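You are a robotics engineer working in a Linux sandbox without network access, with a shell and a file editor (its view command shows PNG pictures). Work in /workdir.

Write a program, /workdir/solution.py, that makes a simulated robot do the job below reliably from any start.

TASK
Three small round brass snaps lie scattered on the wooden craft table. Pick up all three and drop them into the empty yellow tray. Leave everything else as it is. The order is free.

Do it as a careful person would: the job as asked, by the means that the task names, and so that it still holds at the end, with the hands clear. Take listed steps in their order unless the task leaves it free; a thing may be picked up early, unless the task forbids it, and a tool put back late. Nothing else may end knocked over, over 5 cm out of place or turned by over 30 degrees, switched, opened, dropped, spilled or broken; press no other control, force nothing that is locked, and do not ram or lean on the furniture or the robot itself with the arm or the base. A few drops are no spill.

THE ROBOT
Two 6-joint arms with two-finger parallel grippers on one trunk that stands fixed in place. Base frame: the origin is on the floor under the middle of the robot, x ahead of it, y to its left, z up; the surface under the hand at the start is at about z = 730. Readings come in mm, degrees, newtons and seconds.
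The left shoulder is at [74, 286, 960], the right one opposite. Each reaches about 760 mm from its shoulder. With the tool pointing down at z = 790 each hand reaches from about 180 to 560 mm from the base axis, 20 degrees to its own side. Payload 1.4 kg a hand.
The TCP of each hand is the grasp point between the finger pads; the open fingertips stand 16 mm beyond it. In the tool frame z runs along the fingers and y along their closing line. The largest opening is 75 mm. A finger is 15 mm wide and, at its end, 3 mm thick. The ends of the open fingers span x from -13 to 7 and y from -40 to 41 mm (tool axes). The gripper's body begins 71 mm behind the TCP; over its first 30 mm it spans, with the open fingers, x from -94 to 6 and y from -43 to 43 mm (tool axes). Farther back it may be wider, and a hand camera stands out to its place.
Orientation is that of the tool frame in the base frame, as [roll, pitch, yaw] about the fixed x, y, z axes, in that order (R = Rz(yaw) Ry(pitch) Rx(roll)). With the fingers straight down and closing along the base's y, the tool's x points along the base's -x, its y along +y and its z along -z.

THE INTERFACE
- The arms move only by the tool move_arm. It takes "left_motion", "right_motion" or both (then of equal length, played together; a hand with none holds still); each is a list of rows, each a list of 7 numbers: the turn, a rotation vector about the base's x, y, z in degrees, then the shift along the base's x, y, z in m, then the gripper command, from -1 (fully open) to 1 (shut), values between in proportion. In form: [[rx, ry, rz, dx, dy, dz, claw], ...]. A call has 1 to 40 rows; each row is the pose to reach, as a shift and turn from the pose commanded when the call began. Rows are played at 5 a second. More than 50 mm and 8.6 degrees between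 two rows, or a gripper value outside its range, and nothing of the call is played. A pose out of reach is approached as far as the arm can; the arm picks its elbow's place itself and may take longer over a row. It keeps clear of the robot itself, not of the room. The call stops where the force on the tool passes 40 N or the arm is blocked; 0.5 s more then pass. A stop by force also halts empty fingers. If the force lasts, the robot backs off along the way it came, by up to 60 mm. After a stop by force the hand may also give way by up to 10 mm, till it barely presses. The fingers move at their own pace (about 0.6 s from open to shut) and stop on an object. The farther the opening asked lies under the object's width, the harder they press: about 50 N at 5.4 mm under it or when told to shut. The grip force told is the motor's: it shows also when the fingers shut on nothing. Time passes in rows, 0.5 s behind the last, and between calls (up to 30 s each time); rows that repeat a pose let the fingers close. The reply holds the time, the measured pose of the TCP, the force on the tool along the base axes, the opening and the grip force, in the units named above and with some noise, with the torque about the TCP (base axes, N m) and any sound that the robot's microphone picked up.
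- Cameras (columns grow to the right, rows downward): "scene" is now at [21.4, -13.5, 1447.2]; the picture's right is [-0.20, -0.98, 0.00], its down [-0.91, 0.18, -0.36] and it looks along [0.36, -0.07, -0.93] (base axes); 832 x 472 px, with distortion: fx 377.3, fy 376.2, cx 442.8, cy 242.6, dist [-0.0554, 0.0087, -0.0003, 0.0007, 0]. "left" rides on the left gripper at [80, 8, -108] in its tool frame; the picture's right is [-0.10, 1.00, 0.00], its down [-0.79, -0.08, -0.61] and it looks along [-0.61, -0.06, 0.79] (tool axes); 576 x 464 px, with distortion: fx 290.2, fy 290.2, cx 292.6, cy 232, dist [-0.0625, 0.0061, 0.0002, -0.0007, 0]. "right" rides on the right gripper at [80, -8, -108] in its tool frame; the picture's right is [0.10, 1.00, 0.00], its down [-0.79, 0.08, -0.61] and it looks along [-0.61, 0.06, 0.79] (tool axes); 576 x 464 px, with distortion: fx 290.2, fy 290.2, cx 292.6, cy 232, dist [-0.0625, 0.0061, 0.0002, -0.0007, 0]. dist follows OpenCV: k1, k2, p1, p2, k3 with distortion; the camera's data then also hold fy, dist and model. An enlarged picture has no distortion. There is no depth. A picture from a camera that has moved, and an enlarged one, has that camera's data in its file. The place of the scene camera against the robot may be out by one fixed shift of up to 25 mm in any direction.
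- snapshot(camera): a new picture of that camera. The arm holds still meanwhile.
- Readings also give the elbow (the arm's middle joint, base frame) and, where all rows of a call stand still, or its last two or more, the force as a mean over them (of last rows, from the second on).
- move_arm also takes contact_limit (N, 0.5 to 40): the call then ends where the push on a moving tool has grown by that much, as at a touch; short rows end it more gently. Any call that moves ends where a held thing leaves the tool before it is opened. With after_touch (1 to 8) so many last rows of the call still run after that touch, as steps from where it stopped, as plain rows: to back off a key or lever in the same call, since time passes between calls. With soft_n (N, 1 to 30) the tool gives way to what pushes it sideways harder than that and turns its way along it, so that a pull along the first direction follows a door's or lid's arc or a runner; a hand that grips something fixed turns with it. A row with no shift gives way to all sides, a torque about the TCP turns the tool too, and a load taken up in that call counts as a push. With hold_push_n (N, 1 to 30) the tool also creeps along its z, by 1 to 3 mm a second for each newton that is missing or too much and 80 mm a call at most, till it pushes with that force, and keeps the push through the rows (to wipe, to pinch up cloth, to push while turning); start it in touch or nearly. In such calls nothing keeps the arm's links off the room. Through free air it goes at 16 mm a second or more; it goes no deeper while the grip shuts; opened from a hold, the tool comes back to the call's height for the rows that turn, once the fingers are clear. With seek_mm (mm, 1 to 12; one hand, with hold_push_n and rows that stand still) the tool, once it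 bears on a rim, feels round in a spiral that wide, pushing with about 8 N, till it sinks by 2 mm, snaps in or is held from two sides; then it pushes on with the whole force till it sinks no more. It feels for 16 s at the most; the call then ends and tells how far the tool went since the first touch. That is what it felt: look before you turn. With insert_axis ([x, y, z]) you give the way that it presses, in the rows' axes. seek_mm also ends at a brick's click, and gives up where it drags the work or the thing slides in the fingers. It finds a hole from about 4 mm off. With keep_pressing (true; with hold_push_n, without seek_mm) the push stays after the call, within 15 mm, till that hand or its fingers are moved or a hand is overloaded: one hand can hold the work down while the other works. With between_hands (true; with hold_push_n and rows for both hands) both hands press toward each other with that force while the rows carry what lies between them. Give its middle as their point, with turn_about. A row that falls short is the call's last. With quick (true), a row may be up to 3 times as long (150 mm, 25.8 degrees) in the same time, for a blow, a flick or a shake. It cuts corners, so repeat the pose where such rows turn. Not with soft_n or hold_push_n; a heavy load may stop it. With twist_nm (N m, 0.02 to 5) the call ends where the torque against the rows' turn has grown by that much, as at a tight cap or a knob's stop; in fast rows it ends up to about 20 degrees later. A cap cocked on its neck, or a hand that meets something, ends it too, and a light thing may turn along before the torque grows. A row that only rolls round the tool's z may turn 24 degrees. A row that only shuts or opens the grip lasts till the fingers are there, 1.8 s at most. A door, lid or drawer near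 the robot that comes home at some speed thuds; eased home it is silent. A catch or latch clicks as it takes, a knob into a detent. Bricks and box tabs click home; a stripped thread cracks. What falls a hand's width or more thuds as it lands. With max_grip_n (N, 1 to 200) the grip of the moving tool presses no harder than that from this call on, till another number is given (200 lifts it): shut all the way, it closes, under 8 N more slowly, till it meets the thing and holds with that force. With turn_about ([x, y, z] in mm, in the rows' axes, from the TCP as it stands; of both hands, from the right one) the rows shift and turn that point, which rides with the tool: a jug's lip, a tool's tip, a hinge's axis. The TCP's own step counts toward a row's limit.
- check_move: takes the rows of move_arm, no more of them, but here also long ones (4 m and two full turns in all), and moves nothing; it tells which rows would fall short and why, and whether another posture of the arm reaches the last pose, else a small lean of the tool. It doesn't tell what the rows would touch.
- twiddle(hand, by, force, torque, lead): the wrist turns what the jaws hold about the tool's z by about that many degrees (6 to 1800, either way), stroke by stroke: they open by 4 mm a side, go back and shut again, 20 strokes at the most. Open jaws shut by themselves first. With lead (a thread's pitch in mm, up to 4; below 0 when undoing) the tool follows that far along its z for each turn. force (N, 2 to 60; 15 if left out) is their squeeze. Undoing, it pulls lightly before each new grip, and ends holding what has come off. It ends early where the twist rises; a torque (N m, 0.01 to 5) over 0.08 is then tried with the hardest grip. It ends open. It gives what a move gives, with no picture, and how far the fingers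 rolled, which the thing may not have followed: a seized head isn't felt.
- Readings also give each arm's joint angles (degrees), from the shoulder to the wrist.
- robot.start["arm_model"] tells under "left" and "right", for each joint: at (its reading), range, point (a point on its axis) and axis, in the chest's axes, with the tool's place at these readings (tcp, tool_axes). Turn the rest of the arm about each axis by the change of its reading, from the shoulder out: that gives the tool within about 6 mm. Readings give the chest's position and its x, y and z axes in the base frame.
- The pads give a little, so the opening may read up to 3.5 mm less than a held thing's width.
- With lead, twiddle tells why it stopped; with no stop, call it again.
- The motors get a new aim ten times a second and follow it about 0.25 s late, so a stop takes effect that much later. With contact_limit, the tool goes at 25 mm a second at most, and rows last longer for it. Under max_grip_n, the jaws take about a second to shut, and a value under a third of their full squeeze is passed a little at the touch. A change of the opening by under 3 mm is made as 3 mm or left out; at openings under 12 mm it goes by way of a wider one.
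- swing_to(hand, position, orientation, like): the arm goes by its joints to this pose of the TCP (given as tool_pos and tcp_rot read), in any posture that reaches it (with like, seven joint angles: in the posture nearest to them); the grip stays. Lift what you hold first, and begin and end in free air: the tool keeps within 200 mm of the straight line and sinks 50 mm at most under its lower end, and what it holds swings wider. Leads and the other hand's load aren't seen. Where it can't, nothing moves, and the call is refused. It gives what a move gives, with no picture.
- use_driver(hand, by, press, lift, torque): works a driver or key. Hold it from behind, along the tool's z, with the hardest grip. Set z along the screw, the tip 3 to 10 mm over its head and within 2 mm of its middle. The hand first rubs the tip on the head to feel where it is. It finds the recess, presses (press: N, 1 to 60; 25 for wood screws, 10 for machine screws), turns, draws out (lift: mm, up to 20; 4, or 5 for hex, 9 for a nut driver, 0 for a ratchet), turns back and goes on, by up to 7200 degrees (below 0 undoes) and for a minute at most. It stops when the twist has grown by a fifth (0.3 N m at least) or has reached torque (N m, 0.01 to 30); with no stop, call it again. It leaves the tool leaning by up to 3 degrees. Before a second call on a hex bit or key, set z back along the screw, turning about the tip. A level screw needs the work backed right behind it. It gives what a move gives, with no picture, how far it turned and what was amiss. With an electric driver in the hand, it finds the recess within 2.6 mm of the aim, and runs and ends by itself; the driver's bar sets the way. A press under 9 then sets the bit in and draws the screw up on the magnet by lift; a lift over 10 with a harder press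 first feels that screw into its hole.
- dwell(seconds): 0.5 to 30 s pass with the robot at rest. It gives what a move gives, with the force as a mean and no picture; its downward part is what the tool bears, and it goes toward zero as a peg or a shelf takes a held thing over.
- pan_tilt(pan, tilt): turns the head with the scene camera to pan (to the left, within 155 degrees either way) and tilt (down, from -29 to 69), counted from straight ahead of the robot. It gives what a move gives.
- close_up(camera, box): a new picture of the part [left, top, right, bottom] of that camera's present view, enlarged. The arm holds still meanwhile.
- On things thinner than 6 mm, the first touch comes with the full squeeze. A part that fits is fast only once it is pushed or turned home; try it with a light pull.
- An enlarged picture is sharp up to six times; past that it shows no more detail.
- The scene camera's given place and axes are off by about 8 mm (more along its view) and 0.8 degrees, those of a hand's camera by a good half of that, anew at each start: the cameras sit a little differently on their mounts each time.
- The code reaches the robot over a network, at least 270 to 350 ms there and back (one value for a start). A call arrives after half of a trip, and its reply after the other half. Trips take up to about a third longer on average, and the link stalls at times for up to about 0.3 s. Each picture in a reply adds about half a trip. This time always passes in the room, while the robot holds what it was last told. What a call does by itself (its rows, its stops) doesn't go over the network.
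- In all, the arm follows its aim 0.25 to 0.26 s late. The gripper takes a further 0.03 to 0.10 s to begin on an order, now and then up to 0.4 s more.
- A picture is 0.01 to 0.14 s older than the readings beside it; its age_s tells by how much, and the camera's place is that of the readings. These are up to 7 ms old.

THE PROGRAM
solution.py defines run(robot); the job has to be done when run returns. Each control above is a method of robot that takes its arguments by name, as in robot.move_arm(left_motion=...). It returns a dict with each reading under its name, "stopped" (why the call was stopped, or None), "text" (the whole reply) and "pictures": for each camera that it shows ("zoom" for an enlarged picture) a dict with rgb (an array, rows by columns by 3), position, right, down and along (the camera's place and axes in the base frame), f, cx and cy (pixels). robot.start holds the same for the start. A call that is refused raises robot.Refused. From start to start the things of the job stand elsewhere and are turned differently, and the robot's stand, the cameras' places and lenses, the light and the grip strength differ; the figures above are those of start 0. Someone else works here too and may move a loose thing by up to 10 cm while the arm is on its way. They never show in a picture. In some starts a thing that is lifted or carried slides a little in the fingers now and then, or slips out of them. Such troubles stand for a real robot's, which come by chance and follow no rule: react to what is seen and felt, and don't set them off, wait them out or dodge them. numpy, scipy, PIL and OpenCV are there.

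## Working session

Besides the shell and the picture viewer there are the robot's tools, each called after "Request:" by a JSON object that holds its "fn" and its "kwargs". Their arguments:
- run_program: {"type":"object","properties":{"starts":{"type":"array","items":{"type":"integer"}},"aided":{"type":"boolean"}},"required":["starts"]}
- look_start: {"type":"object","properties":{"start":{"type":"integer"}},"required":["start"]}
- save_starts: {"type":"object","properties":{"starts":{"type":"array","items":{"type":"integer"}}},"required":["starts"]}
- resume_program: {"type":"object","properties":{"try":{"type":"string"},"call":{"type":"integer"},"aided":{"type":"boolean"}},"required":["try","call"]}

Start 0 reads:
time_s: 0.0
left_tool_pos: [263.7, 62.8, 993.3]
left_tcp_rot: [179.7, -0.3, 179.7]
left_contact_force: [-0.1, 0.5, -1.0]
left_torque: [0.01, -0.02, 0.0]
left_opening: 74.9
left_finger_force: 0.0
left_joint angles: [43.8, 16.1, 0.0, 83.1, 81.2, 90.0, 43.5]
left_elbow: [127.0, 235.1, 1214.0]
right_tool_pos: [362.4, -300.0, 946.5]
right_tcp_rot: [179.7, 0.3, -179.6]
right_contact_force: [0.3, -0.1, 0.5]
right_torque: [0.0, 0.0, -0.01]
right_opening: 74.9
right_finger_force: 0.0
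right_joint angles: [-0.1, 16.4, 0.0, 93.3, 70.0, 89.6, -0.5]
right_elbow: [155.0, -300.1, 1213.1]
chest position: [0.1, 0.0, 960.1]
chest axes: [[1.0, 0.0, 0.0], [0.0, 1.0, 0.0], [0.0, 0.0, 1.0]]
head pan, tilt: [-11.4, 68.8]
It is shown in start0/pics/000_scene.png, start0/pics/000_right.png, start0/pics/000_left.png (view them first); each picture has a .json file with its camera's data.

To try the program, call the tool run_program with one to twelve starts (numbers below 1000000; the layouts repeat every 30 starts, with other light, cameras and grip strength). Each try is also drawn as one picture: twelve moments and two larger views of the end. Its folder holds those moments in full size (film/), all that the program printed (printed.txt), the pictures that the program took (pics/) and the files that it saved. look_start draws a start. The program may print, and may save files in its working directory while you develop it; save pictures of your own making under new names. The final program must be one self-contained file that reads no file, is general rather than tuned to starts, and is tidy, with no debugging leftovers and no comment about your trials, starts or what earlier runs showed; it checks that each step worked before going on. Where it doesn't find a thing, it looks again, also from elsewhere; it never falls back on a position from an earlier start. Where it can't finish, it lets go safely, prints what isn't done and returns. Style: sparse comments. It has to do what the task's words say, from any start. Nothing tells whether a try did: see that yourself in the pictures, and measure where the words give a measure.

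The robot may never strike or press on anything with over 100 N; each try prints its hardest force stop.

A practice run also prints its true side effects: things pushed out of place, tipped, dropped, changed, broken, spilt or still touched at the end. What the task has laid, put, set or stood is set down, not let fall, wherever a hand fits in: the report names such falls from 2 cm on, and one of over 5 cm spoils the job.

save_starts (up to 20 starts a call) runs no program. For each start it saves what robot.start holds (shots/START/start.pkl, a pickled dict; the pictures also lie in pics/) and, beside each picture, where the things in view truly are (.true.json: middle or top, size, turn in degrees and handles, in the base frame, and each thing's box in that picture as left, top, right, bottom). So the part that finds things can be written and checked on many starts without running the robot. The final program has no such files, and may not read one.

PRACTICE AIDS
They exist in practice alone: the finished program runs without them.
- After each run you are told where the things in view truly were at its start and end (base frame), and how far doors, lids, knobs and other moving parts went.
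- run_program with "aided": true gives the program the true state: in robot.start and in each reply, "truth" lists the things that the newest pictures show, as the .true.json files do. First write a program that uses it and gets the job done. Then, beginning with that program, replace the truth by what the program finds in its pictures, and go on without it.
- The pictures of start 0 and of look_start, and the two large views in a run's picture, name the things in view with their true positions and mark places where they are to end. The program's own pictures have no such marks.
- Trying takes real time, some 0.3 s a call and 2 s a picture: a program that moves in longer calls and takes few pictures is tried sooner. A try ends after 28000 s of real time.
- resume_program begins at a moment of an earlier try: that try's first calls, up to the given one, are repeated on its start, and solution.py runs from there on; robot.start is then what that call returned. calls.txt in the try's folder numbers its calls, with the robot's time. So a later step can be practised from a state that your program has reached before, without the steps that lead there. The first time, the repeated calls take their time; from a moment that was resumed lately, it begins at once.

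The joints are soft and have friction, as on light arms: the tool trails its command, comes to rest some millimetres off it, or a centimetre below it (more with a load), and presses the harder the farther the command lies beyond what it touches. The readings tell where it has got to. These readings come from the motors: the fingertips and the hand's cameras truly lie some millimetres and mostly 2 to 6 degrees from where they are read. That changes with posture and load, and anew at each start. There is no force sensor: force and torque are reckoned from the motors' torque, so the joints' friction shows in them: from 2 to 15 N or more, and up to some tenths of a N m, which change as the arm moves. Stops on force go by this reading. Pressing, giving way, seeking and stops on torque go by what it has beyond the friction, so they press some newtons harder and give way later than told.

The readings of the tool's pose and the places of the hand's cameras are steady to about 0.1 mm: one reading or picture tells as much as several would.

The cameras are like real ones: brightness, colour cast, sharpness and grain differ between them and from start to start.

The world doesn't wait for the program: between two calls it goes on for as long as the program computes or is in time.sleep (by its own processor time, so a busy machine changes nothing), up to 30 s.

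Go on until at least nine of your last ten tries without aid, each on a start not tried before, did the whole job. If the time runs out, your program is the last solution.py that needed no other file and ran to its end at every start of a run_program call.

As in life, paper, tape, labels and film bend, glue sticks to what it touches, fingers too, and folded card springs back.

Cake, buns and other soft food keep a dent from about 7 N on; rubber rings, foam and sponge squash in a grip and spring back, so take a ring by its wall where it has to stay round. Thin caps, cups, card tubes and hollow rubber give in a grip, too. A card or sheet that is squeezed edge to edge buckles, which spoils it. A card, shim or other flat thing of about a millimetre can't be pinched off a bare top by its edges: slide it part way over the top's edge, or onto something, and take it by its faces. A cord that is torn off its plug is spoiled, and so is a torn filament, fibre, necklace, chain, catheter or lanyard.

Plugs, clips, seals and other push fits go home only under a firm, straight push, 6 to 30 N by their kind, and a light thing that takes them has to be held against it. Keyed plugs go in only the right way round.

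```bash
cd /workdir; ls -la . start0 start0/pics; cat start0/pics/*.json; nproc; python3 -c "import cv2,scipy,numpy;print(cv2.__version__,scipy.__version__,numpy.__version__)"
```

```text
.:
total 16
drwxr-xr-x  4 agent agent 4096 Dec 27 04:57 .
drwxr-xr-x 22 root  root  4096 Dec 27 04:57 ..
drwxr-xr-x  2 agent agent 4096 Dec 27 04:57 pics
drwxr-xr-x  3 agent agent 4096 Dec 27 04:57 start0

start0:
total 12
drwxr-xr-x 3 agent agent 4096 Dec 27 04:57 .
drwxr-xr-x 4 agent agent 4096 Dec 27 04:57 ..
drwxr-xr-x 2 agent agent 4096 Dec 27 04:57 pics

start0/pics:
total 1220
drwxr-xr-x 2 agent agent   4096 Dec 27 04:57 .
drwxr-xr-x 3 agent agent   4096 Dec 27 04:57 ..
-rw-r--r-- 1 agent agent    275 Jan  1  1970 000_left.json
-rw-r--r-- 1 agent agent 388916 Jan  1  1970 000_left.png
-rw-r--r-- 1 agent agent    275 Jan  1  1970 000_right.json
-rw-r--r-- 1 agent agent 345494 Jan  1  1970 000_right.png
-rw-r--r-- 1 agent agent    274 Jan  1  1970 000_scene.json
-rw-r--r-- 1 agent agent 491013 Jan  1  1970 000_scene.png
{"position": [184.7, 70.4, 1101.4], "right": [0.1031, 0.9946, 0.0059], "down": [0.7897, -0.0855, 0.6076], "along": [0.6049, -0.0579, -0.7942], "f": 290.2, "cx": 292.6, "cy": 232.0, "fy": 290.2, "dist": [-0.0625, 0.0061, 0.0002, -0.0007, 0], "model": "radial", "age_s": 0.048}{"position": [281.9, -309.0, 1053.5], "right": [-0.1045, 0.9945, 0.0066], "down": [0.784, 0.0783, 0.6157], "along": [0.6119, 0.0694, -0.7879], "f": 290.2, "cx": 292.6, "cy": 232.0, "fy": 290.2, "dist": [-0.0625, 0.0061, 0.0002, -0.0007, 0], "model": "radial", "age_s": 0.014}{"position": [21.4, -13.5, 1447.2], "right": [-0.1977, -0.9803, 0.0], "down": [-0.9137, 0.1842, -0.3624], "along": [0.3552, -0.0716, -0.932], "f": 377.3, "cx": 442.8, "cy": 242.6, "fy": 376.2, "dist": [-0.0554, 0.0087, -0.0003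, 0.0007, 0], "model": "radial", "age_s": 0.033}2
4.12.0 1.16.1 2.3.5
```

View /workdir/start0/pics/000_scene.png

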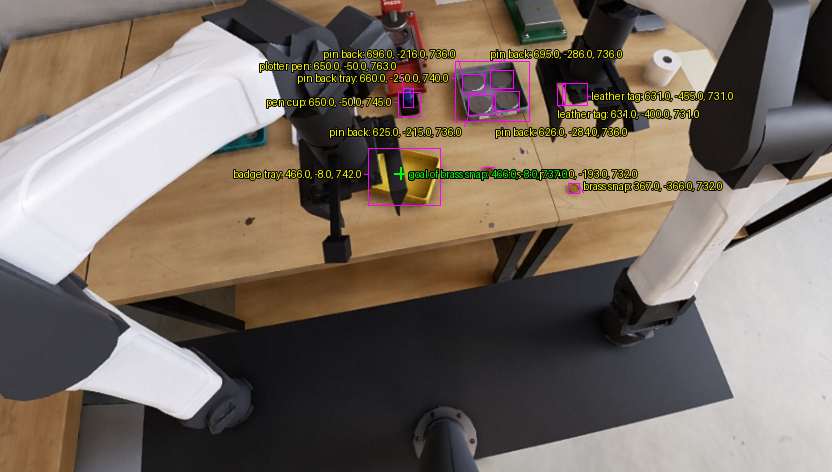

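View /workdir/start0/pics/000_right.png

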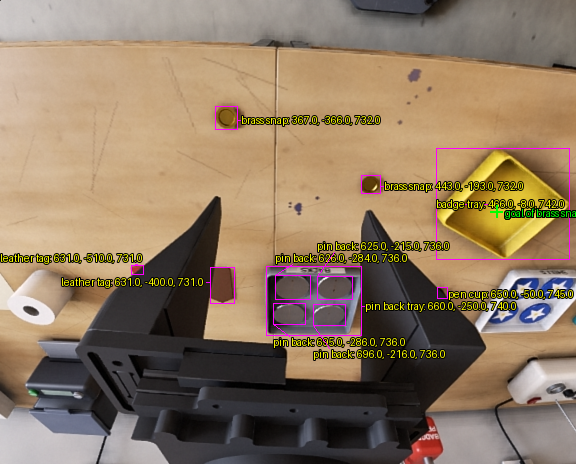

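View /workdir/start0/pics/000_left.png

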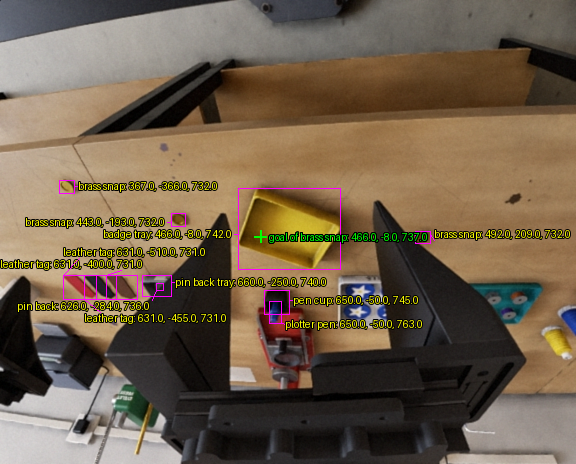

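Request:
{"fn": "save_starts", "kwargs": {"starts": [0,1,2,3,4,5,6,7,8,9,10,11,12,13,14,15,16,17,18,19]}}

```text
shots/0: start.pkl, pics/000_scene.true.json, pics/000_right.true.json, pics/000_left.true.json
shots/1: start.pkl, pics/000_scene.true.json, pics/000_right.true.json, pics/000_left.true.json
shots/2: start.pkl, pics/000_scene.true.json, pics/000_right.true.json, pics/000_left.true.json
shots/3: start.pkl, pics/000_scene.true.json, pics/000_right.true.json, pics/000_left.true.json
shots/4: start.pkl, pics/000_scene.true.json, pics/000_right.true.json, pics/000_left.true.json
shots/5: start.pkl, pics/000_scene.true.json, pics/000_right.true.json, pics/000_left.true.json
shots/6: start.pkl, pics/000_scene.true.json, pics/000_right.true.json, pics/000_left.true.json
shots/7: start.pkl, pics/000_scene.true.json, pics/000_right.true.json, pics/000_left.true.json
shots/8: start.pkl, pics/000_scene.true.json, pics/000_right.true.json, pics/000_left.true.json
shots/9: start.pkl, pics/000_scene.true.json, pics/000_right.true.json, pics/000_left.true.json
shots/10: start.pkl, pics/000_scene.true.json, pics/000_right.true.json, pics/000_left.true.json
shots/11: start.pkl, pics/000_scene.true.json, pics/000_right.true.json, pics/000_left.true.json
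shots/12: start.pkl, pics/000_scene.true.json, pics/000_right.true.json, pics/000_left.true.json
shots/13: start.pkl, pics/000_scene.true.json, pics/000_right.true.json, pics/000_left.true.json
shots/14: start.pkl, pics/000_scene.true.json, pics/000_right.true.json, pics/000_left.true.json
shots/15: start.pkl, pics/000_scene.true.json, pics/000_right.true.json, pics/000_left.true.json
shots/16: start.pkl, pics/000_scene.true.json, pics/000_right.true.json, pics/000_left.true.json
shots/17: start.pkl, pics/000_scene.true.json, pics/000_right.true.json, pics/000_left.true.json
shots/18: start.pkl, pics/000_scene.true.json, pics/000_right.true.json, pics/000_left.true.json
shots/19: start.pkl, pics/000_scene.true.json, pics/000_right.true.json, pics/000_left.true.json
```

```bash
cd /workdir; ls shots shots/0 shots/0/* pics | head -60; cat shots/0/pics/*scene.true.json
```

```text
shots/0/start.pkl

pics:

shots:
0
1
10
11
12
13
14
15
16
17
18
19
2
3
4
5
6
7
8
9

shots/0:
pics
start.pkl

shots/0/pics:
000_left.json
000_left.png
000_left.true.json
000_right.json
000_right.png
000_right.true.json
000_scene.json
000_scene.png
000_scene.true.json
{"time_s": 0.0, "things": [{"name": "brass snap", "centre": [492.0, 209.0, 732.0], "size": [24.0, 24.0, 4.0], "yaw": 62.0, "tilt": 0, "foot_top_z": [730.0, 734.0]}, {"name": "badge tray", "centre": [466.0, -8.0, 742.0], "size": [140.0, 110.0, 25.0], "yaw": 64.0, "tilt": 0, "foot_top_z": [730.0, 755.0], "box": [368, 148, 440, 205]}, {"name": "brass snap", "centre": [443.0, -193.0, 732.0], "size": [24.0, 24.0, 4.0], "yaw": -138.0, "tilt": 0, "foot_top_z": [730.0, 734.0], "box": [483, 167, 494, 176]}, {"name": "brass snap", "centre": [367.0, -366.0, 732.0], "size": [24.0, 24.0, 4.0], "yaw": -154.0, "tilt": 0, "foot_top_z": [730.0, 734.0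], "box": [568, 183, 579, 193]}, {"name": "pin back", "centre": [626.0, -284.0, 736.0], "size": [56.0, 56.0, 4.0], "yaw": 0.0, "tilt": 0, "foot_top_z": [734.0, 738.0], "box": [495, 91, 519, 110]}, {"name": "pin back", "centre": [625.0, -215.0, 736.0], "size": [56.0, 56.0, 4.0], "yaw": 0.0, "tilt": 0, "foot_top_z": [734.0, 738.0], "box": [468, 95, 492, 115]}, {"name": "leather tag", "centre": [631.0, -400.0, 731.0], "size": [81.0, 40.0, 3.0], "yaw": 0.0, "tilt": 0, "foot_top_z": [730.0, 733.0], "box": [557, 84, 565, 105]}, {"name": "pin back tray", "centre": [660.0, -250.0, 740.0], "size": [150.0, 150.0, 20.0], "yaw": -90.0, "tilt": 0, "foot_top_z": [730.0, 750.0], "box": [455, 61, 529, 121]}, {"name": "leather tag", "centre": [631.0, -455.0, 731.0], "size": [81.0, 40.0, 3.0], "yaw": 4.0, "tilt": 0, "foot_top_z": [730.0, 733.0], "box": [562, 83, 587, 105]}, {"name": "pin back", "centre": [695.0, -286.0, 736.0], "size": [56.0, 56.0, 4.0], "yaw": 0.0, "tilt": 0, "foot_top_z": [734.0, 738.0], "box": [490, 70, 513, 88]}, {"name": "leather tag", "centre": [631.0, -510.0, 731.0], "size": [81.0, 40.0, 3.0], "yaw": 8.0, "tilt": 0, "foot_top_z": [730.0, 733.0]}, {"name": "pin back", "centre": [696.0, -216.0, 736.0], "size": [56.0, 56.0, 4.0], "yaw": 0.0, "tilt": 0, "foot_top_z": [734.0, 738.0], "box": [462, 74, 484, 92]}, {"name": "plotter pen", "centre": [650.0, -50.0, 763.0], "size": [23.0, 23.0, 58.0], "yaw": 0.0, "tilt": 0, "foot_top_z": [734.0, 792.0], "box": [403, 88, 413, 107]}, {"name": "pen cup", "centre": [650.0, -50.0, 745.0], "size": [45.0, 45.0, 30.0], "yaw": 0.0, "tilt": 0, "foot_top_z": [730.0, 760.0], "box": [398, 92, 420, 116]}]}
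```

Request:
{"fn": "save_starts", "kwargs": {"starts": [20,21,22,23,24,25,26,27,28,29,30,31,32,33,34,35,36,37,38,39]}}

```text
shots/20: start.pkl, pics/000_scene.true.json, pics/000_right.true.json, pics/000_left.true.json
shots/21: start.pkl, pics/000_scene.true.json, pics/000_right.true.json, pics/000_left.true.json
shots/22: start.pkl, pics/000_scene.true.json, pics/000_right.true.json, pics/000_left.true.json
shots/23: start.pkl, pics/000_scene.true.json, pics/000_right.true.json, pics/000_left.true.json
shots/24: start.pkl, pics/000_scene.true.json, pics/000_right.true.json, pics/000_left.true.json
shots/25: start.pkl, pics/000_scene.true.json, pics/000_right.true.json, pics/000_left.true.json
shots/26: start.pkl, pics/000_scene.true.json, pics/000_right.true.json, pics/000_left.true.json
shots/27: start.pkl, pics/000_scene.true.json, pics/000_right.true.json, pics/000_left.true.json
shots/28: start.pkl, pics/000_scene.true.json, pics/000_right.true.json, pics/000_left.true.json
shots/29: start.pkl, pics/000_scene.true.json, pics/000_right.true.json, pics/000_left.true.json
shots/30: start.pkl, pics/000_scene.true.json, pics/000_right.true.json, pics/000_left.true.json
shots/31: start.pkl, pics/000_scene.true.json, pics/000_right.true.json, pics/000_left.true.json
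shots/32: start.pkl, pics/000_scene.true.json, pics/000_right.true.json, pics/000_left.true.json
shots/33: start.pkl, pics/000_scene.true.json, pics/000_right.true.json, pics/000_left.true.json
shots/34: start.pkl, pics/000_scene.true.json, pics/000_right.true.json, pics/000_left.true.json
shots/35: start.pkl, pics/000_scene.true.json, pics/000_right.true.json, pics/000_left.true.json
shots/36: start.pkl, pics/000_scene.true.json, pics/000_right.true.json, pics/000_left.true.json
shots/37: start.pkl, pics/000_scene.true.json, pics/000_right.true.json, pics/000_left.true.json
shots/38: start.pkl, pics/000_scene.true.json, pics/000_right.true.json, pics/000_left.true.json
shots/39: start.pkl, pics/000_scene.true.json, pics/000_right.true.json, pics/000_left.true.json
```

```bash
cd /workdir; cat > ls.py <<'E'
import json,pickle,numpy as np,glob
np.set_printoptions(precision=1,suppress=True,linewidth=200)
s=pickle.load(open('shots/0/start.pkl','rb'))
for k,v in s.items():
    if k=='pictures':
        for c,p in v.items(): print(c,{a:(b if a!='rgb' else b.shape) for a,b in p.items()})
    else: print(k,':',v)
for i in range(40):
    try: s=pickle.load(open(f'shots/{i}/start.pkl','rb'))
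    except Exception: continue
    T={}
    for f in glob.glob(f'shots/{i}/pics/*.true.json'):
        for t in json.load(open(f))['things']: T[(t['name'],tuple(t['centre']))]=t
    print(i,[ (t['centre'],t['size'][0]) for t in T.values() if t['name']=='brass snap'],[(t['centre'],t['yaw'],t['size']) for t in T.values() if t['name']=='badge tray'])
    print('    ',s['left_tool_pos'],s['left_tcp_rot'],s['right_tool_pos'],s['right_tcp_rot'],s['head pan, tilt'],s['chest position'],sorted(set(t['name'] for t in T.values())))
E
python3 ls.py
```

```text
stopped : None
text : time_s: 0.0
left_tool_pos: [263.7, 62.8, 993.3]
left_tcp_rot: [179.7, -0.3, 179.7]
left_contact_force: [-0.1, 0.5, -1.0]
left_torque: [0.01, -0.02, 0.0]
left_opening: 74.9
left_finger_force: 0.0
left_joint angles: [43.8, 16.1, 0.0, 83.1, 81.2, 90.0, 43.5]
left_elbow: [127.0, 235.1, 1214.0]
right_tool_pos: [362.4, -300.0, 946.5]
right_tcp_rot: [179.7, 0.3, -179.6]
right_contact_force: [0.3, -0.1, 0.5]
right_torque: [0.0, 0.0, -0.01]
right_opening: 74.9
right_finger_force: 0.0
right_joint angles: [-0.1, 16.4, 0.0, 93.3, 70.0, 89.6, -0.5]
right_elbow: [155.0, -300.1, 1213.1]
chest position: [0.1, 0.0, 960.1]
chest axes: [[1.0, 0.0, 0.0], [0.0, 1.0, 0.0], [0.0, 0.0, 1.0]]
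head pan, tilt: [-11.4, 68.8]
time_s : 0.0
left_tool_pos : [263.7, 62.8, 993.3]
left_tcp_rot : [179.7, -0.3, 179.7]
left_contact_force : [-0.1, 0.5, -1.0]
left_torque : [0.01, -0.02, 0.0]
left_opening : 74.9
left_finger_force : 0.0
left_joint angles : [43.8, 16.1, 0.0, 83.1, 81.2, 90.0, 43.5]
left_elbow : [127.0, 235.1, 1214.0]
right_tool_pos : [362.4, -300.0, 946.5]
right_tcp_rot : [179.7, 0.3, -179.6]
right_contact_force : [0.3, -0.1, 0.5]
right_torque : [0.0, 0.0, -0.01]
right_opening : 74.9
right_finger_force : 0.0
right_joint angles : [-0.1, 16.4, 0.0, 93.3, 70.0, 89.6, -0.5]
right_elbow : [155.0, -300.1, 1213.1]
chest position : [0.1, 0.0, 960.1]
chest axes : [[1.0, 0.0, 0.0], [0.0, 1.0, 0.0], [0.0, 0.0, 1.0]]
head pan, tilt : [-11.4, 68.8]
scene {'position': array([  21.4,  -13.5, 1447.2]), 'right': array([-0.2, -1. ,  0. ]), 'down': array([-0.9,  0.2, -0.4]), 'along': array([ 0.4, -0.1, -0.9]), 'f': 377.3, 'cx': 442.8, 'cy': 242.6, 'fy': 376.2, 'dist': array([-0.1,  0. , -0. ,  0. ,  0. ]), 'model': 'radial', 'age_s': 0.033, 'rgb': (472, 832, 3)}
right {'position': array([ 281.9, -309. , 1053.5]), 'right': array([-0.1,  1. ,  0. ]), 'down': array([0.8, 0.1, 0.6]), 'along': array([ 0.6,  0.1, -0.8]), 'f': 290.2, 'cx': 292.6, 'cy': 232.0, 'fy': 290.2, 'dist': array([-0.1,  0. ,  0. , -0. ,  0. ]), 'model': 'radial', 'age_s': 0.014, 'rgb': (464, 576, 3)}
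left {'position': array([ 184.7,   70.4, 1101.4]), 'right': array([0.1, 1. , 0. ]), 'down': array([ 0.8, -0.1,  0.6]), 'along': array([ 0.6, -0.1, -0.8]), 'f': 290.2, 'cx': 292.6, 'cy': 232.0, 'fy': 290.2, 'dist': array([-0.1,  0. ,  0. , -0. ,  0. ]), 'model': 'radial', 'age_s': 0.048, 'rgb': (464, 576, 3)}
arm_model : {'left': {'at': [43.82, 16.14, 0.0, 83.11, 81.15, 90.05, 43.47], 'range': [[-148.0, 173.0], [-88.0, 118.0], [0.0, 0.0], [2.0, 175.0], [-88.0, 88.0], [2.0, 178.0], [-118.0, 118.0]], 'point': [[60.0, 300.0, -40.9], [74.4, 286.1, 0.0], [74.4, 286.1, 0.0], [127.4, 235.3, 253.6], [308.8, 61.2, 273.4], [337.0, 34.3, 199.2], [308.3, 61.8, 164.1]], 'axis': [[0.0, 0.0, -1.0], [0.6923, 0.7216, 0.0], [0.0, 0.0, 0.0], [0.6923, 0.7216, 0.0], [0.6923, 0.7216, 0.0], [0.7216, -0.6923, -0.007], [0.0045, -0.0055, 1.0]], 'slides': [False, False, False, False, False, False, False], 'tcp': [263.7, 62.8, 33.3], 'tool_axes': [[-1.0, 0.006, 0.0045], [0.006, 1.0, 0.0055], [-0.0045, 0.0055, -1.0]]}, 'right': {'at': [-0.11, 16.42, 0.0, 93.29, 70.02, 89.65, -0.48], 'range': [[-148.0, 173.0], [-88.0, 118.0], [0.0, 0.0], [2.0, 175.0], [-88.0, 88.0], [2.0, 178.0], [-118.0, 118.0]], 'point': [[60.0, -300.0, -40.9], [80.0, -300.0, 0.0], [80.0, -300.0, 0.0], [154.6, -300.2, 253.2], [405.5, -300.7, 227.1], [445.4, -300.8, 153.3], [406.0, -300.5, 117.8]], 'axis': [[0.0, 0.0, 1.0], [0.002, 1.0, 0.0], [0.0, 0.0, 0.0], [0.002, 1.0, 0.0], [0.002, 1.0, 0.0], [-1.0, 0.002, -0.0046], [0.0046, 0.0061, -1.0]], 'slides': [False, False, False, False, False, False, False], 'tcp': [362.6, -300.0, -13.4], 'tool_axes': [[-1.0, -0.0065, -0.0047], [-0.0065, 1.0, 0.0061], [0.0046, 0.0061, -1.0]]}}
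0 [([492.0, 209.0, 732.0], 24.0), ([443.0, -193.0, 732.0], 24.0), ([367.0, -366.0, 732.0], 24.0)] [([466.0, -8.0, 742.0], 64.0, [140.0, 110.0, 25.0])]
     [263.7, 62.8, 993.3] [179.7, -0.3, 179.7] [362.4, -300.0, 946.5] [179.7, 0.3, -179.6] [-11.4, 68.8] [0.1, 0.0, 960.1] ['badge tray', 'brass snap', 'leather tag', 'pen cup', 'pin back', 'pin back tray', 'plotter pen']
1 [([507.0, 263.0, 732.0], 24.0), ([559.0, -151.0, 732.0], 24.0), ([488.0, -55.0, 732.0], 24.0)] [([475.0, 89.0, 742.0], 59.0, [140.0, 110.0, 25.0])]
     [310.6, 543.7, 948.5] [179.2, 0.1, -179.8] [318.5, -97.0, 946.8] [179.6, -0.1, -179.9] [27.2, 62.1] [-0.1, 0.1, 959.9] ['badge tray', 'brass snap', 'empty bobbin', 'full bobbin', 'pin back', 'pin back tray', 'plotter pen', 'thread cone']
2 [([465.0, 156.0, 732.0], 24.0), ([594.0, -160.0, 732.0], 24.0), ([539.0, -269.0, 732.0], 24.0)] [([448.0, -42.0, 742.0], 156.0, [140.0, 110.0, 25.0])]
     [284.4, 430.0, 1000.6] [179.3, -0.1, -179.8] [325.1, -221.6, 1000.4] [179.7, -0.2, -179.9] [-26.8, 58.2] [0.0, -0.0, 960.0] ['badge tray', 'brass snap', 'pin back']
3 [([526.0, 56.0, 732.0], 24.0), ([392.0, -261.0, 732.0], 24.0), ([473.0, -302.0, 732.0], 24.0)] [([382.0, -98.0, 742.0], -139.0, [140.0, 110.0, 25.0])]
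     [385.7, 426.2, 946.7] [179.2, 0.4, -179.9] [299.7, -256.6, 946.3] [179.7, 0.1, 179.9] [13.8, 62.8] [-0.0, 0.1, 960.0] ['badge shell', 'badge tray', 'bobbin tray', 'brass snap', 'empty bobbin', 'full bobbin', 'pin back', 'thread cone']
4 [([399.0, 204.0, 732.0], 24.0), ([455.0, -133.0, 732.0], 24.0), ([462.0, -359.0, 732.0], 24.0)] [([478.0, 14.0, 742.0], -31.0, [140.0, 110.0, 25.0])]
     [284.1, 430.4, 998.1] [179.3, -0.2, -180.0] [296.8, -151.2, 1016.6] [179.4, -0.1, -179.9] [-27.5, 68.8] [-0.0, -0.1, 960.0] ['badge tray', 'brass snap']
5 [([487.0, 84.0, 732.0], 24.0), ([565.0, -198.0, 732.0], 24.0), ([591.0, -228.0, 732.0], 24.0)] [([540.0, -51.0, 742.0], -91.0, [140.0, 110.0, 25.0])]
     [288.5, 425.2, 1009.6] [179.3, -0.1, -179.8] [293.5, -157.3, 1000.3] [179.4, 0.1, -179.9] [-34.4, 50.7] [0.1, 0.1, 960.1] ['badge tray', 'brass snap']
6 [([391.0, 254.0, 732.0], 24.0), ([512.0, -277.0, 732.0], 24.0), ([317.0, -165.0, 732.0], 24.0)] [([479.0, -49.0, 742.0], -7.0, [140.0, 110.0, 25.0])]
     [314.5, 115.2, 946.5] [179.7, 0.4, -180.0] [288.7, -166.4, 1015.1] [179.5, 0.1, -180.0] [6.4, 68.8] [-0.1, -0.1, 960.0] ['badge shell', 'badge tray', 'brass snap', 'empty bobbin', 'pen cup', 'pin back', 'plotter pen', 'shell tray']
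7 [([440.0, 233.0, 732.0], 24.0), ([387.0, -245.0, 732.0], 24.0), ([418.0, -326.0, 732.0], 24.0)] [([533.0, 2.0, 742.0], 70.0, [140.0, 110.0, 25.0])]
     [268.5, 45.4, 988.5] [-179.3, 0.0, 179.9] [281.8, -177.9, 1018.8] [179.8, -0.1, -179.9] [15.4, 61.6] [0.0, 0.0, 960.0] ['badge shell', 'badge tray', 'brass snap', 'pin back', 'plotter pen']
8 [([524.0, 210.0, 732.0], 24.0), ([464.0, -219.0, 732.0], 24.0), ([389.0, -304.0, 732.0], 24.0)] [([369.0, 64.0, 742.0], -109.0, [140.0, 110.0, 25.0])]
     [283.8, 432.4, 993.6] [179.3, 0.1, -179.7] [339.5, -200.6, 946.5] [179.5, 0.1, 180.0] [13.3, 58.2] [0.0, 0.0, 960.0] ['badge tray', 'brass snap', 'empty bobbin', 'full bobbin', 'leather tag', 'pin back', 'pin back tray', 'plotter pen']
9 [([512.0, 230.0, 732.0], 24.0), ([505.0, -263.0, 732.0], 24.0), ([452.0, -172.0, 732.0], 24.0)] [([457.0, -54.0, 742.0], 37.0, [140.0, 110.0, 25.0])]
     [280.2, 432.7, 967.2] [179.6, -0.3, -179.9] [325.9, -222.4, 969.5] [179.6, 0.2, 179.9] [4.8, 68.8] [0.2, -0.0, 959.9] ['badge tray', 'brass snap', 'pin back']
10 [([329.0, 148.0, 732.0], 24.0), ([500.0, -337.0, 732.0], 24.0), ([339.0, -367.0, 732.0], 24.0)] [([369.0, -131.0, 742.0], -41.0, [140.0, 110.0, 25.0])]
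     [274.1, -0.7, 948.0] [-179.9, 0.6, 179.8] [280.4, -276.2, 982.0] [179.6, -0.1, 179.9] [-16.3, 68.7] [0.1, -0.2, 959.9] ['badge shell', 'badge tray', 'brass snap', 'leather tag', 'pen cup', 'pin back', 'plotter pen']
11 [([529.0, 256.0, 732.0], 24.0), ([632.0, -193.0, 732.0], 24.0), ([588.0, -275.0, 732.0], 24.0)] [([490.0, -69.0, 742.0], 38.0, [140.0, 110.0, 25.0])]
     [258.9, 84.2, 1003.9] [-179.5, -0.1, 179.8] [324.1, -225.8, 1000.7] [179.4, 0.5, 179.9] [-7.9, 58.7] [-0.1, 0.1, 960.1] ['badge tray', 'brass snap']
12 [([386.0, 127.0, 732.0], 24.0), ([532.0, -206.0, 732.0], 24.0), ([541.0, -174.0, 732.0], 24.0)] [([508.0, 27.0, 742.0], 77.0, [140.0, 110.0, 25.0])]
     [313.9, 111.5, 947.2] [-179.5, 0.1, 179.9] [293.2, -158.5, 1001.3] [179.8, -0.2, 179.9] [0.2, 51.2] [-0.0, -0.0, 960.0] ['badge shell', 'badge tray', 'brass snap', 'plotter pen']
13 [([470.0, 166.0, 732.0], 24.0), ([532.0, -142.0, 732.0], 24.0), ([422.0, -162.0, 732.0], 24.0)] [([481.0, 52.0, 742.0], 29.0, [140.0, 110.0, 25.0])]
     [337.3, 511.0, 947.4] [179.5, 0.4, -179.8] [311.1, -117.9, 946.7] [179.5, 0.0, -179.8] [19.8, 60.4] [0.1, 0.1, 960.0] ['badge tray', 'brass snap', 'thread cone']
14 [([466.0, 290.0, 732.0], 24.0), ([371.0, -168.0, 732.0], 24.0), ([404.0, -126.0, 732.0], 24.0)] [([482.0, 30.0, 742.0], 18.0, [140.0, 110.0, 25.0])]
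     [351.9, 179.6, 946.9] [-179.7, 0.2, -179.9] [313.9, -111.5, 994.7] [179.5, -0.1, 180.0] [-20.0, 64.8] [0.0, -0.1, 960.0] ['badge shell', 'badge tray', 'brass snap', 'empty bobbin', 'pen cup', 'pin back', 'pin back tray', 'plotter pen', 'shell tray']
15 [([430.0, 280.0, 732.0], 24.0), ([461.0, -68.0, 732.0], 24.0), ([474.0, -243.0, 732.0], 24.0)] [([408.0, 72.0, 742.0], -169.0, [140.0, 110.0, 25.0])]
     [321.7, 531.7, 948.8] [179.1, 0.0, -179.9] [353.6, -174.2, 946.9] [179.5, 0.1, -179.9] [-20.0, 65.1] [0.2, 0.1, 960.1] ['badge tray', 'brass snap', 'empty bobbin', 'full bobbin', 'pen cup', 'pin back', 'pin back tray', 'plotter pen', 'thread cone']
16 [([544.0, 66.0, 732.0], 24.0), ([588.0, -230.0, 732.0], 24.0), ([544.0, -264.0, 732.0], 24.0)] [([497.0, -70.0, 742.0], -64.0, [140.0, 110.0, 25.0])]
     [294.1, 413.8, 983.2] [179.4, -0.1, -179.8] [297.3, -257.9, 945.9] [179.6, -0.1, 179.9] [-8.5, 56.9] [0.1, -0.0, 960.0] ['badge tray', 'brass snap', 'pin back']
17 [([502.0, 94.0, 732.0], 24.0), ([429.0, -293.0, 732.0], 24.0), ([324.0, -163.0, 732.0], 24.0)] [([498.0, -50.0, 742.0], -4.0, [140.0, 110.0, 25.0])]
     [373.1, 458.9, 946.4] [179.2, 0.4, -179.8] [319.4, -230.3, 945.9] [179.7, -0.2, -180.0] [-15.5, 60.6] [0.1, 0.0, 960.1] ['badge tray', 'bobbin tray', 'brass snap', 'empty bobbin', 'full bobbin', 'pin back', 'pin back tray', 'thread cone']
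18 [([582.0, 219.0, 732.0], 24.0), ([410.0, -209.0, 732.0], 24.0), ([516.0, -181.0, 732.0], 24.0)] [([502.0, -70.0, 742.0], -162.0, [140.0, 110.0, 25.0])]
     [326.5, 73.3, 947.2] [180.0, 0.4, 179.9] [291.0, -163.5, 984.9] [179.4, 0.1, -180.0] [-2.1, 57.3] [0.1, 0.0, 960.0] ['badge shell', 'badge tray', 'brass snap', 'pen cup', 'plotter pen']
19 [([475.0, 301.0, 732.0], 24.0), ([504.0, -272.0, 732.0], 24.0), ([395.0, -246.0, 732.0], 24.0)] [([433.0, -107.0, 742.0], -43.0, [140.0, 110.0, 25.0])]
     [361.5, 471.8, 946.2] [179.2, 0.4, -179.9] [355.2, -276.2, 946.2] [179.7, -0.7, -180.0] [5.8, 65.1] [0.0, -0.1, 960.1] ['badge shell', 'badge tray', 'bobbin tray', 'brass snap', 'empty bobbin', 'full bobbin', 'leather tag', 'pin back', 'pin back tray', 'thread cone']
20 [([567.0, 236.0, 732.0], 24.0), ([436.0, -175.0, 732.0], 24.0), ([491.0, -104.0, 732.0], 24.0)] [([452.0, 108.0, 742.0], -142.0, [140.0, 110.0, 25.0])]
     [257.4, 470.4, 966.4] [179.3, -0.1, -179.8] [352.9, -172.4, 946.7] [179.8, -0.4, -179.9] [-12.7, 63.2] [0.0, -0.1, 960.0] ['badge tray', 'brass snap', 'leather tag', 'pen cup', 'pin back', 'pin back tray', 'plotter pen']
21 [([578.0, 190.0, 732.0], 24.0), ([605.0, -134.0, 732.0], 24.0), ([498.0, -183.0, 732.0], 24.0)] [([516.0, -56.0, 742.0], -105.0, [140.0, 110.0, 25.0])]
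     [276.3, 446.5, 998.4] [179.7, -0.2, -179.9] [384.7, -243.4, 946.5] [179.6, 0.1, -179.9] [5.0, 68.0] [-0.0, 0.0, 960.1] ['badge tray', 'brass snap', 'leather tag', 'pin back', 'pin back tray']
22 [([536.0, 213.0, 732.0], 24.0), ([538.0, -270.0, 732.0], 24.0), ([535.0, -323.0, 732.0], 24.0)] [([455.0, -36.0, 742.0], 156.0, [140.0, 110.0, 25.0])]
     [291.7, 420.5, 996.4] [179.2, 0.1, -179.7] [304.1, -251.0, 970.8] [179.5, 0.2, 179.9] [-12.8, 54.7] [0.2, -0.1, 960.1] ['badge tray', 'brass snap', 'pin back']
23 [([578.0, 152.0, 732.0], 24.0), ([531.0, -277.0, 732.0], 24.0), ([503.0, -384.0, 732.0], 24.0)] [([522.0, -36.0, 742.0], 160.0, [140.0, 110.0, 25.0])]
     [374.0, 450.4, 944.2] [179.3, 0.5, -179.8] [318.2, -232.2, 1019.1] [179.7, -0.1, -180.0] [-17.4, 67.4] [-0.0, -0.1, 960.0] ['badge tray', 'bobbin tray', 'brass snap', 'empty bobbin', 'full bobbin', 'thread cone']
24 [([445.0, 291.0, 732.0], 24.0), ([570.0, -84.0, 732.0], 24.0), ([370.0, -257.0, 732.0], 24.0)] [([459.0, -78.0, 742.0], -94.0, [140.0, 110.0, 25.0])]
     [344.2, 508.6, 949.1] [179.2, 0.3, -179.9] [351.0, -179.9, 946.7] [179.5, 0.2, 180.0] [-9.7, 66.5] [-0.1, -0.1, 960.0] ['badge tray', 'bobbin tray', 'brass snap', 'empty bobbin', 'full bobbin', 'pen cup', 'pin back', 'pin back tray', 'plotter pen', 'thread cone']
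25 [([453.0, 212.0, 732.0], 24.0), ([479.0, -141.0, 732.0], 24.0), ([446.0, -194.0, 732.0], 24.0)] [([467.0, 79.0, 742.0], 4.0, [140.0, 110.0, 25.0])]
     [265.7, 456.6, 1017.5] [179.3, 0.0, -179.7] [304.8, -133.6, 997.7] [179.6, 0.0, -179.8] [2.0, 67.3] [0.0, -0.1, 960.1] ['badge tray', 'brass snap', 'leather tag', 'pin back', 'pin back tray']
26 [([436.0, 211.0, 732.0], 24.0), ([474.0, -115.0, 732.0], 24.0), ([513.0, -302.0, 732.0], 24.0)] [([401.0, 26.0, 742.0], 102.0, [140.0, 110.0, 25.0])]
     [365.1, 146.4, 946.8] [-179.7, 0.0, 179.9] [343.1, -194.2, 946.3] [179.6, 0.0, 180.0] [-4.3, 65.6] [-0.1, -0.0, 960.1] ['badge shell', 'badge tray', 'brass snap', 'empty bobbin', 'leather tag', 'pen cup', 'pin back', 'pin back tray', 'plotter pen', 'shell tray']
27 [([466.0, 177.0, 732.0], 24.0), ([539.0, -56.0, 732.0], 24.0), ([380.0, -241.0, 732.0], 24.0)] [([419.0, -48.0, 742.0], 69.0, [140.0, 110.0, 25.0])]
     [318.2, 107.0, 971.1] [-179.9, 0.5, -179.9] [334.3, -208.4, 946.1] [179.6, 0.0, 180.0] [-8.9, 53.3] [0.2, -0.1, 960.0] ['badge shell', 'badge tray', 'brass snap', 'leather tag', 'pen cup', 'pin back', 'pin back tray', 'plotter pen']
28 [([426.0, 199.0, 732.0], 24.0), ([482.0, -221.0, 732.0], 24.0), ([526.0, -173.0, 732.0], 24.0)] [([449.0, -25.0, 742.0], 133.0, [140.0, 110.0, 25.0])]
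     [351.3, 491.6, 948.2] [179.3, 0.2, -179.9] [358.2, -164.4, 946.7] [179.6, 0.0, -179.9] [-2.1, 55.9] [-0.2, 0.0, 959.9] ['badge shell', 'badge tray', 'bobbin tray', 'brass snap', 'empty bobbin', 'full bobbin', 'leather tag', 'pin back', 'pin back tray', 'thread cone']
29 [([455.0, 228.0, 732.0], 24.0), ([600.0, -85.0, 732.0], 24.0), ([505.0, -99.0, 732.0], 24.0)] [([506.0, 54.0, 742.0], -107.0, [140.0, 110.0, 25.0])]
     [254.7, 473.1, 982.3] [179.4, -0.2, -179.9] [362.2, -155.7, 946.8] [179.5, 0.1, -179.8] [15.7, 66.9] [0.2, -0.1, 960.0] ['badge tray', 'brass snap', 'pin back']
30 [([492.0, 209.0, 732.0], 24.0), ([443.0, -193.0, 732.0], 24.0), ([367.0, -366.0, 732.0], 24.0)] [([466.0, -8.0, 742.0], 64.0, [140.0, 110.0, 25.0])]
     [293.0, 422.0, 951.4] [179.3, 0.1, -179.5] [273.9, -191.0, 1021.5] [179.6, 0.1, 179.9] [7.0, 62.7] [0.1, -0.1, 959.9] ['badge tray', 'bobbin tray', 'brass snap', 'empty bobbin', 'full bobbin', 'thread cone']
31 [([507.0, 263.0, 732.0], 24.0), ([559.0, -151.0, 732.0], 24.0), ([488.0, -55.0, 732.0], 24.0)] [([475.0, 89.0, 742.0], 59.0, [140.0, 110.0, 25.0])]
     [250.6, 478.0, 972.5] [179.4, -0.2, -179.8] [359.6, -160.8, 946.6] [179.7, -0.1, -179.9] [-6.3, 60.6] [0.1, 0.1, 960.1] ['badge tray', 'brass snap', 'leather tag', 'pen cup', 'pin back', 'pin back tray', 'plotter pen']
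32 [([465.0, 156.0, 732.0], 24.0), ([594.0, -160.0, 732.0], 24.0), ([539.0, -269.0, 732.0], 24.0)] [([448.0, -42.0, 742.0], 156.0, [140.0, 110.0, 25.0])]
     [356.6, 480.6, 946.1] [179.4, -0.2, -179.8] [323.2, -224.0, 1010.7] [179.7, -0.2, -179.9] [14.1, 59.2] [0.1, 0.0, 960.1] ['badge shell', 'badge tray', 'bobbin tray', 'brass snap', 'empty bobbin', 'full bobbin', 'pin back', 'thread cone']
33 [([526.0, 56.0, 732.0], 24.0), ([392.0, -261.0, 732.0], 24.0), ([473.0, -302.0, 732.0], 24.0)] [([382.0, -98.0, 742.0], -139.0, [140.0, 110.0, 25.0])]
     [385.6, 425.9, 946.4] [179.2, 0.5, -179.9] [295.1, -261.4, 946.3] [179.7, 0.1, 179.9] [-8.5, 61.1] [-0.2, -0.1, 960.1] ['badge shell', 'badge tray', 'bobbin tray', 'brass snap', 'empty bobbin', 'full bobbin', 'pin back', 'thread cone']
34 [([399.0, 204.0, 732.0], 24.0), ([455.0, -133.0, 732.0], 24.0), ([462.0, -359.0, 732.0], 24.0)] [([478.0, 14.0, 742.0], -31.0, [140.0, 110.0, 25.0])]
     [270.3, 48.6, 947.3] [180.0, 0.6, -180.0] [284.0, -175.0, 1010.6] [179.5, 0.0, -180.0] [-15.4, 56.8] [0.0, -0.0, 959.9] ['badge tray', 'brass snap']
35 [([487.0, 84.0, 732.0], 24.0), ([565.0, -198.0, 732.0], 24.0), ([591.0, -228.0, 732.0], 24.0)] [([540.0, -51.0, 742.0], -91.0, [140.0, 110.0, 25.0])]
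     [363.4, 474.9, 948.0] [179.2, 0.1, -179.8] [346.0, -237.3, 1011.2] [179.4, 0.3, -179.9] [-7.8, 62.1] [0.0, -0.1, 960.0] ['badge shell', 'badge tray', 'bobbin tray', 'brass snap', 'empty bobbin', 'full bobbin', 'leather tag', 'pin back', 'thread cone']
36 [([391.0, 254.0, 732.0], 24.0), ([512.0, -277.0, 732.0], 24.0), ([317.0, -165.0, 732.0], 24.0)] [([479.0, -49.0, 742.0], -7.0, [140.0, 110.0, 25.0])]
     [318.5, 95.3, 947.2] [-179.6, 0.0, 179.8] [349.6, -183.4, 946.9] [179.5, 0.2, 179.9] [10.9, 60.4] [-0.1, 0.2, 960.2] ['badge shell', 'badge tray', 'brass snap', 'leather tag', 'pen cup', 'pin back', 'pin back tray', 'plotter pen', 'shell tray']
37 [([440.0, 233.0, 732.0], 24.0), ([387.0, -245.0, 732.0], 24.0), ([418.0, -326.0, 732.0], 24.0)] [([533.0, 2.0, 742.0], 70.0, [140.0, 110.0, 25.0])]
     [267.8, 49.9, 994.7] [-179.3, 0.0, 179.9] [329.8, -215.4, 946.4] [179.8, -0.1, -180.0] [2.5, 51.1] [0.0, 0.1, 960.0] ['badge tray', 'brass snap', 'leather tag', 'pen cup', 'pin back', 'pin back tray', 'plotter pen']
38 [([524.0, 210.0, 732.0], 24.0), ([464.0, -219.0, 732.0], 24.0), ([389.0, -304.0, 732.0], 24.0)] [([369.0, 64.0, 742.0], -109.0, [140.0, 110.0, 25.0])]
     [282.4, 431.8, 981.1] [179.4, -0.1, -179.7] [336.8, -205.2, 979.0] [179.5, 0.1, -180.0] [6.3, 60.8] [-0.3, -0.0, 960.0] ['badge shell', 'badge tray', 'brass snap', 'empty bobbin', 'full bobbin', 'leather tag', 'pin back', 'pin back tray']
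39 [([512.0, 230.0, 732.0], 24.0), ([505.0, -263.0, 732.0], 24.0), ([452.0, -172.0, 732.0], 24.0)] [([457.0, -54.0, 742.0], 37.0, [140.0, 110.0, 25.0])]
     [282.2, 434.1, 998.0] [179.5, -0.1, -179.9] [379.0, -215.6, 946.4] [179.7, 0.1, 179.9] [1.3, 68.8] [0.0, 0.2, 960.0] ['badge tray', 'brass snap', 'leather tag', 'pen cup', 'pin back', 'pin back tray', 'plotter pen']
```

```bash
cd /workdir; cat > sheet.py <<'E'
import pickle,numpy as np,cv2,sys
def sheet(ids,name):
    rows=[]
    for i in ids:
        s=pickle.load(open(f'shots/{i}/start.pkl','rb'))
        ims=[s['pictures'][c]['rgb'][:464] for c in('scene','left','right')]
        r=np.hstack(ims)[:,:,::-1].copy()
        cv2.putText(r,str(i),(5,25),0,1,(0,0,255),2)
        rows.append(r)
    cv2.imwrite(name,np.vstack(rows))
sheet([1,2,3,5],'/tmp/a.png');sheet([11,21,23,24],'/tmp/b.png');sheet([6,10,14,29],'/tmp/c.png')
E
python3 sheet.py
```

```text
(no output)
```

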